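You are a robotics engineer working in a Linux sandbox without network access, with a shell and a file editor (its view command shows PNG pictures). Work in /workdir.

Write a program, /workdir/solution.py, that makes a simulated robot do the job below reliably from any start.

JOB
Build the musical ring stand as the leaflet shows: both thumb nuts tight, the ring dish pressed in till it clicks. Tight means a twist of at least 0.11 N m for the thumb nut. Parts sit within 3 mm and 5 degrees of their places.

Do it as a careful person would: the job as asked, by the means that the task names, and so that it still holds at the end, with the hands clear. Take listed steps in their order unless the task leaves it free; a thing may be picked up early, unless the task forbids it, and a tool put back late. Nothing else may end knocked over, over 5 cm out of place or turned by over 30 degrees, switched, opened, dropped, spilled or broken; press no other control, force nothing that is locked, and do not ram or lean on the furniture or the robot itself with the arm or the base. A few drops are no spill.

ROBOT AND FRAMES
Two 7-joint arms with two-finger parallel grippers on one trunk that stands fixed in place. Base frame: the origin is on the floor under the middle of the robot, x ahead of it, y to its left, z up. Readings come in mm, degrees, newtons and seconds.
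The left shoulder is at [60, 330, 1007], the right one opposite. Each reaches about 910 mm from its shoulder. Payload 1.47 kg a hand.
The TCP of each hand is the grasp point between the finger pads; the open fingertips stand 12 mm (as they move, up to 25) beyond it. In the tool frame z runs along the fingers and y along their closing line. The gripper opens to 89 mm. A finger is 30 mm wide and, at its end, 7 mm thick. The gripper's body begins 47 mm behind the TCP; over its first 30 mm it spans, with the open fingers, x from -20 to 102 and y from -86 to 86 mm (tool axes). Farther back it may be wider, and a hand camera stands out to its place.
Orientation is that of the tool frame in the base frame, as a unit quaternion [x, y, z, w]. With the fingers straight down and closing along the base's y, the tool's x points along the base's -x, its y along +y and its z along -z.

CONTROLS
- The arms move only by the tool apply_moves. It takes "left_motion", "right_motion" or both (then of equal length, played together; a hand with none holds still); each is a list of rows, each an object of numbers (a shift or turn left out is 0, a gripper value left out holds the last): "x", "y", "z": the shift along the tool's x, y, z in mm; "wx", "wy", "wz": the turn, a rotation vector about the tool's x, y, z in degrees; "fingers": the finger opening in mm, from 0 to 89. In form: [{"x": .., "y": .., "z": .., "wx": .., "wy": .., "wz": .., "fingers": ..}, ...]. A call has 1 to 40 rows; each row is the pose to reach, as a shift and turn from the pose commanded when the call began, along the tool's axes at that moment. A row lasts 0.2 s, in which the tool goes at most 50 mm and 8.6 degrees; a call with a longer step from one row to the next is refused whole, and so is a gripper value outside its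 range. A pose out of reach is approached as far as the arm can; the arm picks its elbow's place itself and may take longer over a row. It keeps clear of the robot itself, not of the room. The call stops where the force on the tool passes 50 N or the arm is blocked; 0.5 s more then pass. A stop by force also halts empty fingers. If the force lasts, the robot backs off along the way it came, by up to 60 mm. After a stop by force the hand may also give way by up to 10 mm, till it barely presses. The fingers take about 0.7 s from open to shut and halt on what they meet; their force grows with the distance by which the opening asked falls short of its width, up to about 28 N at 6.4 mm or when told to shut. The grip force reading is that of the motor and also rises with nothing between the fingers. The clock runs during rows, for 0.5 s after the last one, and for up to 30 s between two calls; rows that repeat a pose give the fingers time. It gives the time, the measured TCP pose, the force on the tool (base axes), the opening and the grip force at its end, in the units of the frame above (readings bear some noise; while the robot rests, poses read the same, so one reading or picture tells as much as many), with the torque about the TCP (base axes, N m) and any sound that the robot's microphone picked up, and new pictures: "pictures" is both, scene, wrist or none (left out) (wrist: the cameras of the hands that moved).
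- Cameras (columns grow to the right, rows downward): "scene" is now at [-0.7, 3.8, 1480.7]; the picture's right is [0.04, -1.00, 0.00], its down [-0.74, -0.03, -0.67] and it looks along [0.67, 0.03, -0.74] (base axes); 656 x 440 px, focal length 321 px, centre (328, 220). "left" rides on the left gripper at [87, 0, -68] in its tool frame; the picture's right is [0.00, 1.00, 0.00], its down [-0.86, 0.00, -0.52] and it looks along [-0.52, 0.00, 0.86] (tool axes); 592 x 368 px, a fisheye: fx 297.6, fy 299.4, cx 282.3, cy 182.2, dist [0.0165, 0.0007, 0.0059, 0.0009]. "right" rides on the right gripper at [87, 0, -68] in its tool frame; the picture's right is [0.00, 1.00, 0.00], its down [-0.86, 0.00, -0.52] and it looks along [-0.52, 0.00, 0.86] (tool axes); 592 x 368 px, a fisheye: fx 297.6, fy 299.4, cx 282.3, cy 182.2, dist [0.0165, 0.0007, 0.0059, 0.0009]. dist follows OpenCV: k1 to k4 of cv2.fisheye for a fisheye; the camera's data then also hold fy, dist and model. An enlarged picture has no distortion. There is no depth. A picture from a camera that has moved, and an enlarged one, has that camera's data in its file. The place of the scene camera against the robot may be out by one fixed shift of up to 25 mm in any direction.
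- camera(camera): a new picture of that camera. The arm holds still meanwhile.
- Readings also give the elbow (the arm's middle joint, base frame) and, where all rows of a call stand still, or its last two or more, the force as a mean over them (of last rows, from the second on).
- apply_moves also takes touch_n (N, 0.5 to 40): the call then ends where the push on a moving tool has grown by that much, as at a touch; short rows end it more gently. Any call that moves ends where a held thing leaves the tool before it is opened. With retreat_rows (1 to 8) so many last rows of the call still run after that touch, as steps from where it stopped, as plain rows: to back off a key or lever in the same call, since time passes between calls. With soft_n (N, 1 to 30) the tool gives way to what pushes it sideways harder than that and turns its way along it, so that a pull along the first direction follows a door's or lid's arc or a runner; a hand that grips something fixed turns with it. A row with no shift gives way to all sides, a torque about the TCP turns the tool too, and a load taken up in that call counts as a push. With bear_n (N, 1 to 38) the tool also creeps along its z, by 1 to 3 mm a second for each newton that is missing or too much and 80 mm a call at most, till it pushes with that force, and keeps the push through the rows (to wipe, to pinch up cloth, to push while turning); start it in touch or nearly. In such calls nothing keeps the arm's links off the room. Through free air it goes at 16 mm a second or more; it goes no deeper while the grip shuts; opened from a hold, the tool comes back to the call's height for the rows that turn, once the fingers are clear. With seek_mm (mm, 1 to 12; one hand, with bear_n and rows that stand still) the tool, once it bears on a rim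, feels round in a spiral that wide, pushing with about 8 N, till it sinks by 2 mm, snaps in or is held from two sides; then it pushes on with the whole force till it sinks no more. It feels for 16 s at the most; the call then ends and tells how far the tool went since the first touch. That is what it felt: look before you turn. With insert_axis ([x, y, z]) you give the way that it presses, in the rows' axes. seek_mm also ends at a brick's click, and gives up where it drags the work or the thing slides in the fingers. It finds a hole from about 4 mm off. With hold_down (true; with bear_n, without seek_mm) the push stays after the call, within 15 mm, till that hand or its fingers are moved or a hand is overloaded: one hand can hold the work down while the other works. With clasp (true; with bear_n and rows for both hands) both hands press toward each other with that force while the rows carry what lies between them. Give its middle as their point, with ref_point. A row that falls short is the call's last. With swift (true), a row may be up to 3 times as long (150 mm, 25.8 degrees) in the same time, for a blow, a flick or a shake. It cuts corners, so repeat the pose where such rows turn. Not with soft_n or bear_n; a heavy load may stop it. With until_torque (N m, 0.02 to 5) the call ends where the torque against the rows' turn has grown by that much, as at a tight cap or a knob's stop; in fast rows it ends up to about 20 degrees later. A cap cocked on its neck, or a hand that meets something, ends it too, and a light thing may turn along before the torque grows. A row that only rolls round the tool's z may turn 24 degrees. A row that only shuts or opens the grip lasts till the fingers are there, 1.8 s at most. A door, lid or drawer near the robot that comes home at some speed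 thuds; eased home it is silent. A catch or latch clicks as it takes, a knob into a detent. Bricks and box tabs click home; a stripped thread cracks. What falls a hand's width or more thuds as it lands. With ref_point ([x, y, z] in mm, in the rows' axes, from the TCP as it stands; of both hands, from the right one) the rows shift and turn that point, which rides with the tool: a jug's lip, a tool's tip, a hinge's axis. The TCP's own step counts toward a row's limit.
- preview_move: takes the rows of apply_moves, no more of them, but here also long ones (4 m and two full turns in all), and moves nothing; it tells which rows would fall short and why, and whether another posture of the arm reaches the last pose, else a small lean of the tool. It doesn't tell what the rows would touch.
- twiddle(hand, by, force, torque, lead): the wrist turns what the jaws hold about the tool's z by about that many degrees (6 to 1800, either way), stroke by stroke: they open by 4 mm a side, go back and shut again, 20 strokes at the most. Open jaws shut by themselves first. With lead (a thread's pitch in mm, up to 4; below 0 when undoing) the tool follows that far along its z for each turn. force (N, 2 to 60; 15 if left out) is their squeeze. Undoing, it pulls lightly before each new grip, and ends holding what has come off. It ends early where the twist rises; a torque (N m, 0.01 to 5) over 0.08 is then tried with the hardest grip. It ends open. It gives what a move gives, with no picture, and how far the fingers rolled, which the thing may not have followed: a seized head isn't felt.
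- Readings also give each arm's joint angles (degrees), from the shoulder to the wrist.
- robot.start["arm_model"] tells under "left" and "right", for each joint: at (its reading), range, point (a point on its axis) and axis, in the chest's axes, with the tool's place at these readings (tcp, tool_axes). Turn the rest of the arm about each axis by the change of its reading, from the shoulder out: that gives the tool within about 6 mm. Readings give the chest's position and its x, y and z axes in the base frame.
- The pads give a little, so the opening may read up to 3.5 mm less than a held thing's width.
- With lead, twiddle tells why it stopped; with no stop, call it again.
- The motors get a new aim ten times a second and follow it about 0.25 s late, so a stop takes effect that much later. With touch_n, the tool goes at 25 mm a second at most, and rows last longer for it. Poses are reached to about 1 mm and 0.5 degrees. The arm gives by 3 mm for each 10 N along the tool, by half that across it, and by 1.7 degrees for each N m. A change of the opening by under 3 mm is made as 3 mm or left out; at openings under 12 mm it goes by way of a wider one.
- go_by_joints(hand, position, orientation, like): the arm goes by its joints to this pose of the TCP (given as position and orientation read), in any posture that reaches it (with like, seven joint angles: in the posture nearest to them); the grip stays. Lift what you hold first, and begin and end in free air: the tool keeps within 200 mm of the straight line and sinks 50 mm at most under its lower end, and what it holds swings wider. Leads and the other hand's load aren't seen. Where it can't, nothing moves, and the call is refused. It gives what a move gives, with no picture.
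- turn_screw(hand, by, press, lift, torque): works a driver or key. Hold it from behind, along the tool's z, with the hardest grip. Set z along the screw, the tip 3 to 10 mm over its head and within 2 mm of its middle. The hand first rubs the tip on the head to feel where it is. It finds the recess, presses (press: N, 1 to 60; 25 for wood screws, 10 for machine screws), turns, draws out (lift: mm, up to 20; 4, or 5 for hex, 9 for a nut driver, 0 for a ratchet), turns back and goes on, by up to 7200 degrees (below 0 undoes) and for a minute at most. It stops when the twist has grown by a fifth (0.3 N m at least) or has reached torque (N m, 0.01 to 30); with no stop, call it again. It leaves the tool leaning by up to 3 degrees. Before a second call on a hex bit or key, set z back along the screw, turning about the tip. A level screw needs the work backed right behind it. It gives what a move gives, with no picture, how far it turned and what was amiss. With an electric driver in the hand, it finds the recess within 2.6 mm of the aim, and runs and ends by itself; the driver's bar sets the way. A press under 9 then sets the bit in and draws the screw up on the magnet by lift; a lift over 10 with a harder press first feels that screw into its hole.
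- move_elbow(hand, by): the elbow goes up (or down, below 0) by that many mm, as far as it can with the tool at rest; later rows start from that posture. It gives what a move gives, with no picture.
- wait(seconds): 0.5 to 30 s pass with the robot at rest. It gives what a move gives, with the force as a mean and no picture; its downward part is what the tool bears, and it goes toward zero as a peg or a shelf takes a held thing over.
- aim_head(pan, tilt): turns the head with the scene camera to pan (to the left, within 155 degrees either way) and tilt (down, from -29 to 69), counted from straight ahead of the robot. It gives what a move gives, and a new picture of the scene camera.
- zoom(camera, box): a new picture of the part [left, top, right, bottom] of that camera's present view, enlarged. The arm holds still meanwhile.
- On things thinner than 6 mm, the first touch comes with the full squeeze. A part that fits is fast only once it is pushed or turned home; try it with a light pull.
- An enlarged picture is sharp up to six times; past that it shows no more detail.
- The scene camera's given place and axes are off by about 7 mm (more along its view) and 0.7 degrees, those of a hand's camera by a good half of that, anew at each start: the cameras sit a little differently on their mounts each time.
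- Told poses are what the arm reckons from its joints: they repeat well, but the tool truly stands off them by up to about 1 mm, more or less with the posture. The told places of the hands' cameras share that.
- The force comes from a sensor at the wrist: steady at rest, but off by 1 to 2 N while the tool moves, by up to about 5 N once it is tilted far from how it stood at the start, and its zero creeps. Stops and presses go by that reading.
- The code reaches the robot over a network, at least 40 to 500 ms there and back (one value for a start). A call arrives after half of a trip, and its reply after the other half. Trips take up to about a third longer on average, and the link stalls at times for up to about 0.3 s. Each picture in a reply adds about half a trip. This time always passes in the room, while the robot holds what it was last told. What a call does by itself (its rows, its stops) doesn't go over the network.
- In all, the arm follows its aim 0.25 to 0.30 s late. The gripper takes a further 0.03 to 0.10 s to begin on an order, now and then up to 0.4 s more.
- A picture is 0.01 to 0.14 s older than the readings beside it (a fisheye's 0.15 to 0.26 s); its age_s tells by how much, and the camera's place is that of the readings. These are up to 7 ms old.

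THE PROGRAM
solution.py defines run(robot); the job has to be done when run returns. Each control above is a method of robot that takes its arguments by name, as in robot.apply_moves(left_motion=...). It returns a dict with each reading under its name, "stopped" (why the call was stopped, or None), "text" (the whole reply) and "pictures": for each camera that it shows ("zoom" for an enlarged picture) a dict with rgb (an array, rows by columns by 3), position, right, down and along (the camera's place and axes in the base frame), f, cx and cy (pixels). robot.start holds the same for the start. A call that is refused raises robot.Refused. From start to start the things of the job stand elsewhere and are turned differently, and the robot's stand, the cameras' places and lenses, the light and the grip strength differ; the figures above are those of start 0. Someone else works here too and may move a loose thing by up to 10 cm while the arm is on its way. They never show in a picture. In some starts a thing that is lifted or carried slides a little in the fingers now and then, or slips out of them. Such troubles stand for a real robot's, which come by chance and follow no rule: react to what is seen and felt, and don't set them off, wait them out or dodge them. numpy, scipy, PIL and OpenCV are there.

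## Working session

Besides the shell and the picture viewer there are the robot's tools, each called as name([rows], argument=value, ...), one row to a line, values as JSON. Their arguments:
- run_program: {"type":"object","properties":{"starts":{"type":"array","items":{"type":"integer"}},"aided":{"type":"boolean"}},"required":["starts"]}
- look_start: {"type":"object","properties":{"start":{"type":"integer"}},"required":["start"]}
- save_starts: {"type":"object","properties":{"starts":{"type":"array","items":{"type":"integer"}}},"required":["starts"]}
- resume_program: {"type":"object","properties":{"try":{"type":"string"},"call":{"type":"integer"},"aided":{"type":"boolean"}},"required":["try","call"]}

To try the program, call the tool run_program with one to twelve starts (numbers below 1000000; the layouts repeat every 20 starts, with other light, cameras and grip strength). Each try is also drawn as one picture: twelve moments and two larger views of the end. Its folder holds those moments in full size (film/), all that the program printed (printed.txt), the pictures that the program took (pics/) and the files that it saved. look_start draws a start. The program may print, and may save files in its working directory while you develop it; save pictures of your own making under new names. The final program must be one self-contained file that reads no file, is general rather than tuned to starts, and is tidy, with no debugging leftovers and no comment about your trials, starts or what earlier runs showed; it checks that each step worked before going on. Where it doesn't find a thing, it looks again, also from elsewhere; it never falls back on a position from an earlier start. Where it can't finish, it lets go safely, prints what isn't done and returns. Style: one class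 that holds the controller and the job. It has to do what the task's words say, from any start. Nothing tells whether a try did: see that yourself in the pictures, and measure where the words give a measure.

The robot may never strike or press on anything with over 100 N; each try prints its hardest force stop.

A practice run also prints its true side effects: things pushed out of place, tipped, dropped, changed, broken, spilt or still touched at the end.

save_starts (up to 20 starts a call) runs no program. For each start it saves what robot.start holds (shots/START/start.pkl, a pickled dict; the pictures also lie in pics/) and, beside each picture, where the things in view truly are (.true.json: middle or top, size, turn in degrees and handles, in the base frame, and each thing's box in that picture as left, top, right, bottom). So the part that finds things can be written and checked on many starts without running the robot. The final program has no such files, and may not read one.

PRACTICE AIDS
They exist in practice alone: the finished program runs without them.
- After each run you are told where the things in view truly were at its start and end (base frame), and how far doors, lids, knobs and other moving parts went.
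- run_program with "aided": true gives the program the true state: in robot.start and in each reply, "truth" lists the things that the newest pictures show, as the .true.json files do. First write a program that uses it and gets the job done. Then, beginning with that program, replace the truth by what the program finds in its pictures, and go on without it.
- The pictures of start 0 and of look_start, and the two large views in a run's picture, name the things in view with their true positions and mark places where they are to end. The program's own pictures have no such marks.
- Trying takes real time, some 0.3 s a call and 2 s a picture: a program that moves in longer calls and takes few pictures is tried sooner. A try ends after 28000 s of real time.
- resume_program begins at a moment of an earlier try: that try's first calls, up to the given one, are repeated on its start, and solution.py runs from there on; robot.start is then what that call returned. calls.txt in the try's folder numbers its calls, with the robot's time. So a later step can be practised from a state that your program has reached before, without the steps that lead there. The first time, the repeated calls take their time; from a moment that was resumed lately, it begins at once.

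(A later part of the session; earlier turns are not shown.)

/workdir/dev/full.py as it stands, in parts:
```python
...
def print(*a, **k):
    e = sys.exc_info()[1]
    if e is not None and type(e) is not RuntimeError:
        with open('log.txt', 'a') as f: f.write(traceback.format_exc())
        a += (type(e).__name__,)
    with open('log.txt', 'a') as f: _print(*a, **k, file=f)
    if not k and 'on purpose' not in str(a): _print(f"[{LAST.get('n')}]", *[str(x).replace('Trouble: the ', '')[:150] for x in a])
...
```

```bash
cd /workdir; cmp solution.py dev/final_046.py && echo same; ls runs | tail -15; ls runs/047_start204 runs/047_start204/pics | head -100; cat runs/047_start204/printed.txt; cat runs/047_start209/printed.txt
```

```text
same
045_start185
045_start186
045_start187
046_start206
046_start207
046_start212
046_start213
046_start216
046_start219
047_start201
047_start204
047_start209
047_start211
047_start214
047_start215
runs/047_start204:
calls.txt
film
film.png
pics
printed.txt
solution.py

runs/047_start204/pics:
000_left.json
000_left.png
000_right.json
000_right.png
000_scene.json
000_scene.png
006_zoom.json
006_zoom.png
008_zoom.json
008_zoom.png
011_zoom.json
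011_zoom.png
014_zoom.json
014_zoom.png
016_zoom.json
016_zoom.png
019_zoom.json
019_zoom.png
024_zoom.json
024_zoom.png
027_zoom.json
027_zoom.png
031_zoom.json
031_zoom.png
033_zoom.json
033_zoom.png
038_zoom.json
038_zoom.png
047_zoom.json
047_zoom.png
055_zoom.json
055_zoom.png
060_zoom.json
060_zoom.png
069_zoom.json
069_zoom.png
077_zoom.json
077_zoom.png
079_zoom.json
079_zoom.png
088_zoom.json
088_zoom.png
089_zoom.json
089_zoom.png
091_zoom.json
091_zoom.png
092_zoom.json
092_zoom.png
100_zoom.json
100_zoom.png
101_zoom.json
101_zoom.png
107_zoom.json
107_zoom.png
115_zoom.json
115_zoom.png
116_zoom.json
116_zoom.png
119_zoom.json
119_zoom.png
120_zoom.json
120_zoom.png
131_zoom.json
131_zoom.png
139_zoom.json
139_zoom.png
147_zoom.json
147_zoom.png
155_zoom.json
155_zoom.png
163_zoom.json
163_zoom.png
171_zoom.json
171_zoom.png
179_zoom.json
179_zoom.png
186_zoom.json
186_zoom.png
194_zoom.json
194_zoom.png
213_zoom.json
213_zoom.png
214_zoom.json
214_zoom.png
219_zoom.json
219_zoom.png
228_zoom.json
228_zoom.png
235_zoom.json
235_zoom.png
237_zoom.json
The ring stand is built: both nuts are tight and the dish has clicked in.
The ring stand is built: both nuts are tight and the dish has clicked in.
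```

```bash
cd /workdir; wc solution.py; cat dev/mont.py
```

```text
  2144  14486 116584 solution.py
import sys
from PIL import Image
def mont(ims,cols,out,scale=1.0):
    ims=[Image.open(i) if isinstance(i,str) else (i if isinstance(i,Image.Image) else Image.fromarray(i)) for i in ims]
    ims=[i.resize((int(i.width*scale),int(i.height*scale)),Image.LANCZOS) if scale!=1 else i for i in ims]
    W=max(i.width for i in ims);H=max(i.height for i in ims)
    o=Image.new('RGB',(W*cols,H*((len(ims)+cols-1)//cols)))
    for k,i in enumerate(ims): o.paste(i,((k%cols)*W,(k//cols)*H))
    o.save(out)
if __name__=='__main__':
    mont(sys.argv[4:],int(sys.argv[1]),sys.argv[2],float(sys.argv[3]))
```

```bash
cd /workdir; grep -n "" runs/047_start204/calls.txt | cut -c1-110 | awk 'NR>180' | grep -n -i -E "zoom" | head -80; echo; wc -l runs/047_start204/calls.txt runs/047_start209/calls.txt
```

```text
3:183:183 339.9 s zoom
4:184:184 340.2 s zoom
8:188:188 362.0 s zoom
16:196:196 377.3 s zoom
23:203:203 385.8 s zoom
25:205:205 391.7 s zoom
32:212:212 401.7 s zoom
33:213:213 402.0 s zoom
35:215:215 404.8 s zoom
36:216:216 405.0 s zoom
46:226:226 420.6 s zoom
53:233:233 434.6 s zoom
60:240:240 447.8 s zoom
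67:247:247 460.9 s zoom
74:254:254 474.2 s zoom
81:261:261 488.2 s zoom
88:268:268 501.4 s zoom
95:275:275 516.1 s zoom
102:282:282 530.8 s zoom
123:303:303 555.2 s zoom
124:304:304 555.4 s zoom
126:306:306 560.7 s zoom
134:314:314 577.0 s zoom
135:315:315 577.3 s zoom
137:317:317 580.4 s zoom
138:318:318 580.7 s zoom
145:325:325 591.0 s zoom
146:326:326 591.3 s zoom
149:329:329 601.7 s zoom
157:337:337 618.1 s zoom
158:338:338 618.3 s zoom
160:340:340 621.6 s zoom
161:341:341 621.9 s zoom
168:348:348 632.5 s zoom
169:349:349 632.8 s zoom
171:351:351 637.3 s zoom
178:358:358 648.8 s zoom
179:359:359 649.0 s zoom
181:361:361 652.4 s zoom
182:362:362 652.6 s zoom
189:369:369 662.9 s zoom
190:370:370 663.2 s zoom
193:373:373 671.2 s zoom
201:381:381 685.4 s zoom
202:382:382 685.6 s zoom
204:384:384 689.1 s zoom
205:385:385 689.4 s zoom
212:392:392 700.0 s zoom
213:393:393 700.2 s zoom
216:396:396 710.9 s zoom
224:404:404 724.5 s zoom
225:405:405 724.7 s zoom
227:407:407 727.8 s zoom
228:408:408 728.0 s zoom
235:415:415 740.7 s zoom
236:416:416 741.0 s zoom
238:418:418 747.3 s zoom
246:426:426 761.8 s zoom
247:427:427 762.0 s zoom
249:429:429 765.2 s zoom
250:430:430 765.4 s zoom
257:437:437 779.0 s zoom
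258:438:438 779.3 s zoom
260:440:440 784.0 s zoom
268:448:448 798.1 s zoom
269:449:449 798.4 s zoom
271:451:451 801.6 s zoom
272:452:452 801.8 s zoom
279:459:459 814.8 s zoom
280:460:460 815.0 s zoom
283:463:463 823.0 s zoom
292:472:472 840.5 s zoom
293:473:473 840.7 s zoom
295:475:475 843.9 s zoom
296:476:476 844.2 s zoom
303:483:483 857.2 s zoom
304:484:484 857.4 s zoom
308:488:488 871.4 s zoom
316:496:496 885.5 s zoom
317:497:497 885.8 s zoom

  572 runs/047_start204/calls.txt
  634 runs/047_start209/calls.txt
 1206 total
```

View /workdir/runs/047_start204/film.png

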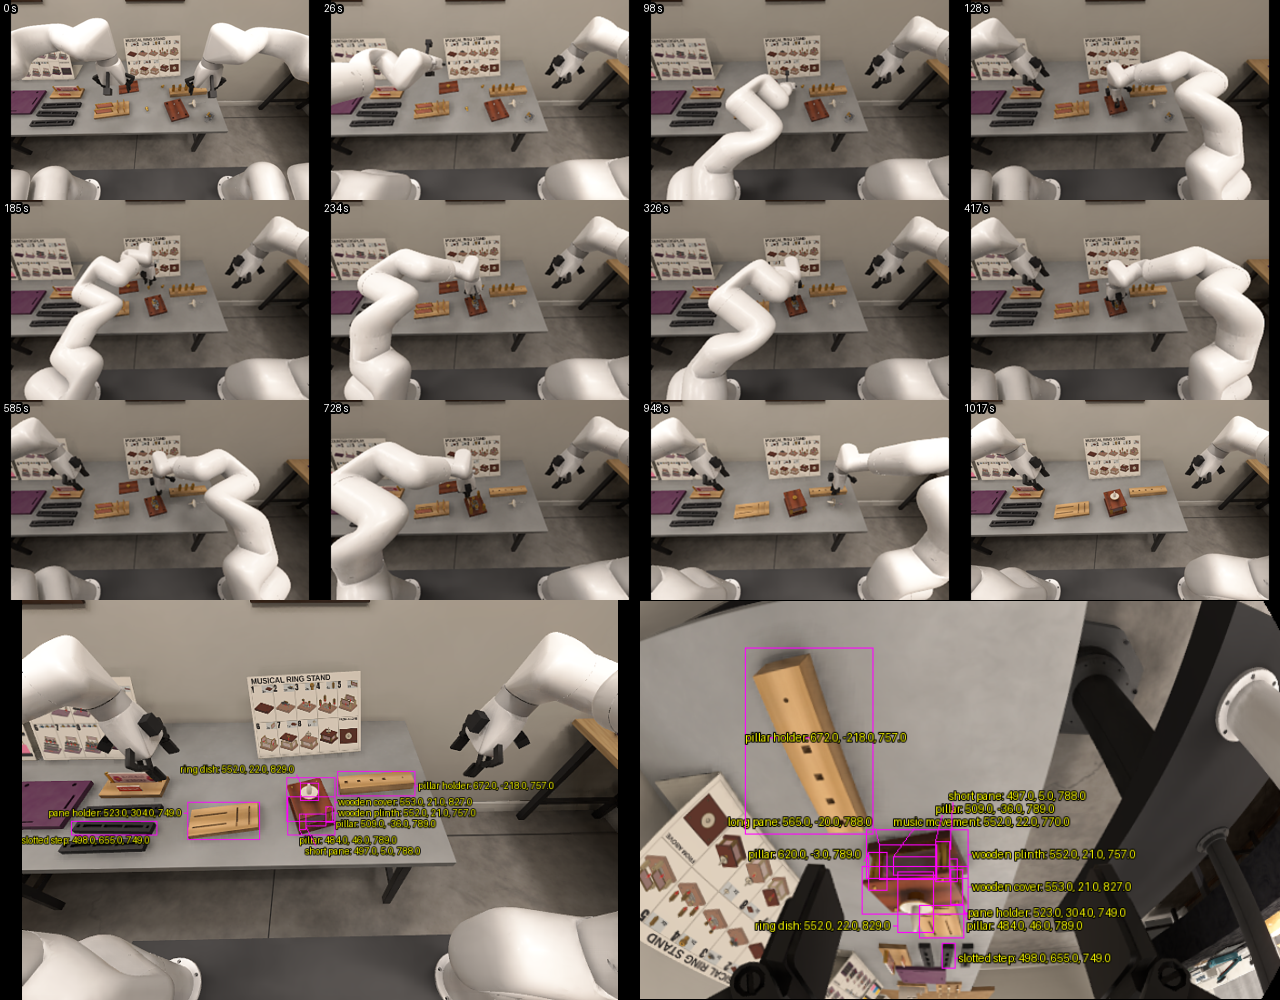

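View /workdir/runs/047_start209/film.png

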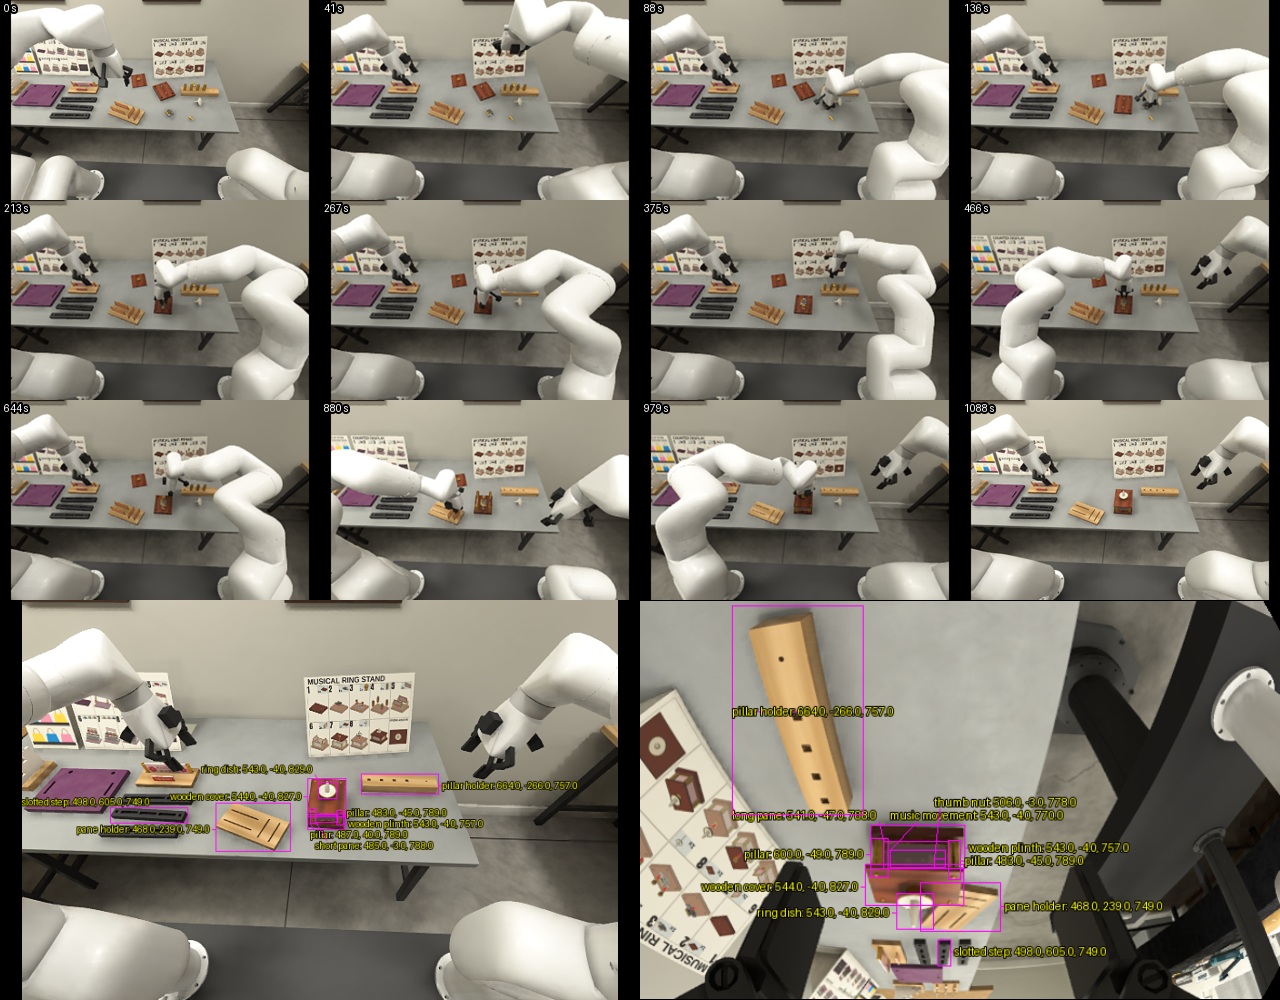

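```bash
cd /workdir; for s in 204 209; do ls runs/047_start$s/pics/*zoom.png | tail -40 | head -28 > /tmp/l$s.txt; python3 dev/mont.py 7 /tmp/m$s.png 0.36 $(cat /tmp/l$s.txt); xargs -n1 basename < /tmp/l$s.txt | tr '\n' ' '; echo; done
```

```text
462_zoom.png 470_zoom.png 471_zoom.png 473_zoom.png 474_zoom.png 482_zoom.png 483_zoom.png 485_zoom.png 493_zoom.png 494_zoom.png 496_zoom.png 497_zoom.png 505_zoom.png 506_zoom.png 509_zoom.png 518_zoom.png 519_zoom.png 521_zoom.png 522_zoom.png 530_zoom.png 531_zoom.png 535_zoom.png 543_zoom.png 544_zoom.png 546_zoom.png 547_zoom.png 555_zoom.png 556_zoom.png 
536_zoom.png 538_zoom.png 539_zoom.png 541_zoom.png 542_zoom.png 549_zoom.png 550_zoom.png 552_zoom.png 562_zoom.png 563_zoom.png 565_zoom.png 566_zoom.png 573_zoom.png 574_zoom.png 578_zoom.png 588_zoom.png 589_zoom.png 591_zoom.png 592_zoom.png 599_zoom.png 600_zoom.png 603_zoom.png 610_zoom.png 611_zoom.png 613_zoom.png 614_zoom.png 622_zoom.png 623_zoom.png 
```

View /tmp/m204.png

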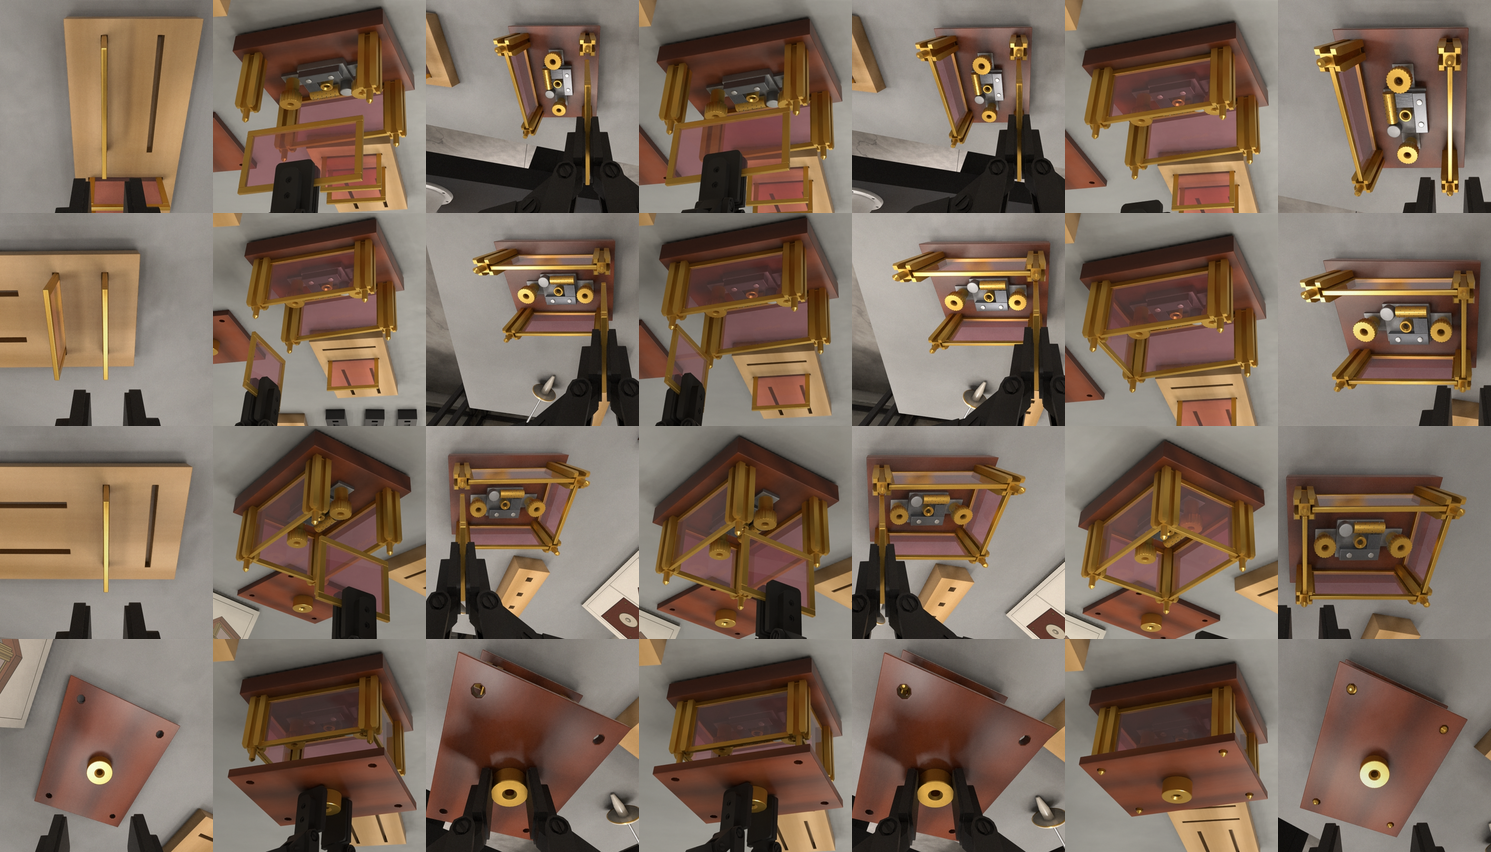

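View /tmp/m209.png

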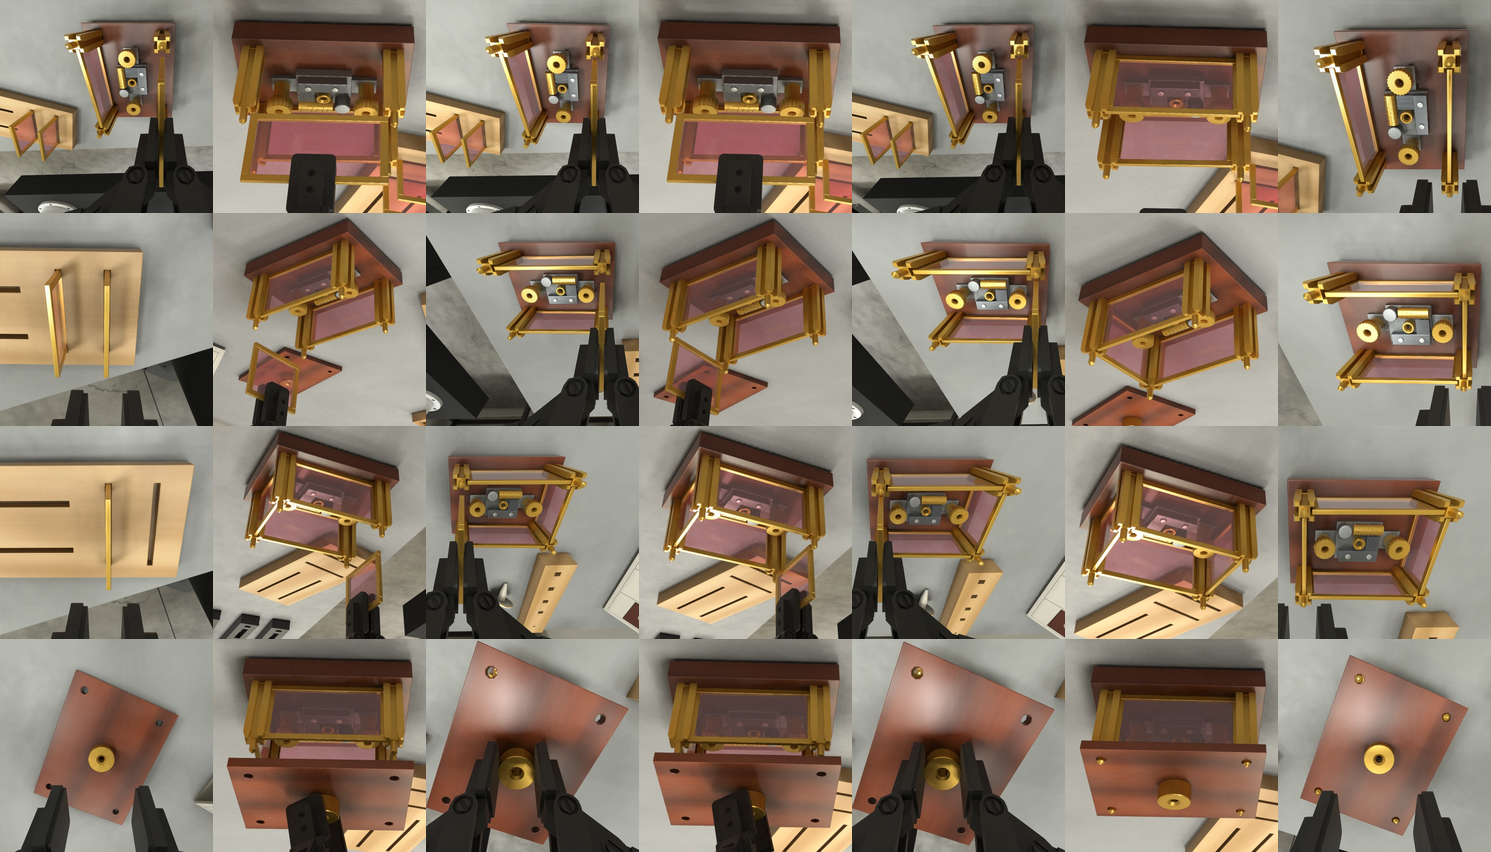

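```bash
cd /workdir; for d in runs/046_* runs/047_*; do echo "== $d $(cmp -s $d/solution.py solution.py && echo same-file)"; cat $d/printed.txt; done; python3 -c "import ast;ast.parse(open('solution.py').read());print('ok')"; grep -n -E "open\(|pickle|truth|^import|^from|^class " solution.py
```

```text
== runs/046_start206 same-file
Trouble: the movement did not come between the fingers.
The ring stand is built: both nuts are tight and the dish has clicked in.
== runs/046_start207 same-file
Trouble: the nut 2 did not come between the fingers.
Trouble: the nut 2 is not where it was.
The ring stand is built: both nuts are tight and the dish has clicked in.
== runs/046_start212 same-file
Trouble: the nut 1 did not come between the fingers.
The ring stand is built: both nuts are tight and the dish has clicked in.
== runs/046_start213 same-file
The ring stand is built: both nuts are tight and the dish has clicked in.
== runs/046_start216 same-file
Trouble: the nut 2 slipped out of the fingers.
The ring stand is built: both nuts are tight and the dish has clicked in.
== runs/046_start219 same-file
Trouble: the nut 2 did not come between the fingers.
The ring stand is built: both nuts are tight and the dish has clicked in.
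== runs/047_start201 same-file
Trouble: the nut 1 did not come between the fingers.
The ring stand is built: both nuts are tight and the dish has clicked in.
== runs/047_start204 same-file
The ring stand is built: both nuts are tight and the dish has clicked in.
== runs/047_start209 same-file
The ring stand is built: both nuts are tight and the dish has clicked in.
== runs/047_start211 same-file
The ring stand is built: both nuts are tight and the dish has clicked in.
== runs/047_start214 same-file
Trouble: the short pane 2 slipped out of the fingers.
Trouble: the dish slipped out of the fingers.
The ring stand is built: both nuts are tight and the dish has clicked in.
== runs/047_start215 same-file
Trouble: the nut 2 did not come between the fingers.
Trouble: the dish slipped out of the fingers.
The ring stand is built: both nuts are tight and the dish has clicked in.
ok
9:import contextlib
10:import functools
11:import itertools
13:import cv2
14:import numpy as np
15:from scipy import ndimage
16:from scipy.spatial import ConvexHull, KDTree, distance_matrix
17:from scipy.spatial.transform import Rotation
1095:class RingStandBuilder:
```

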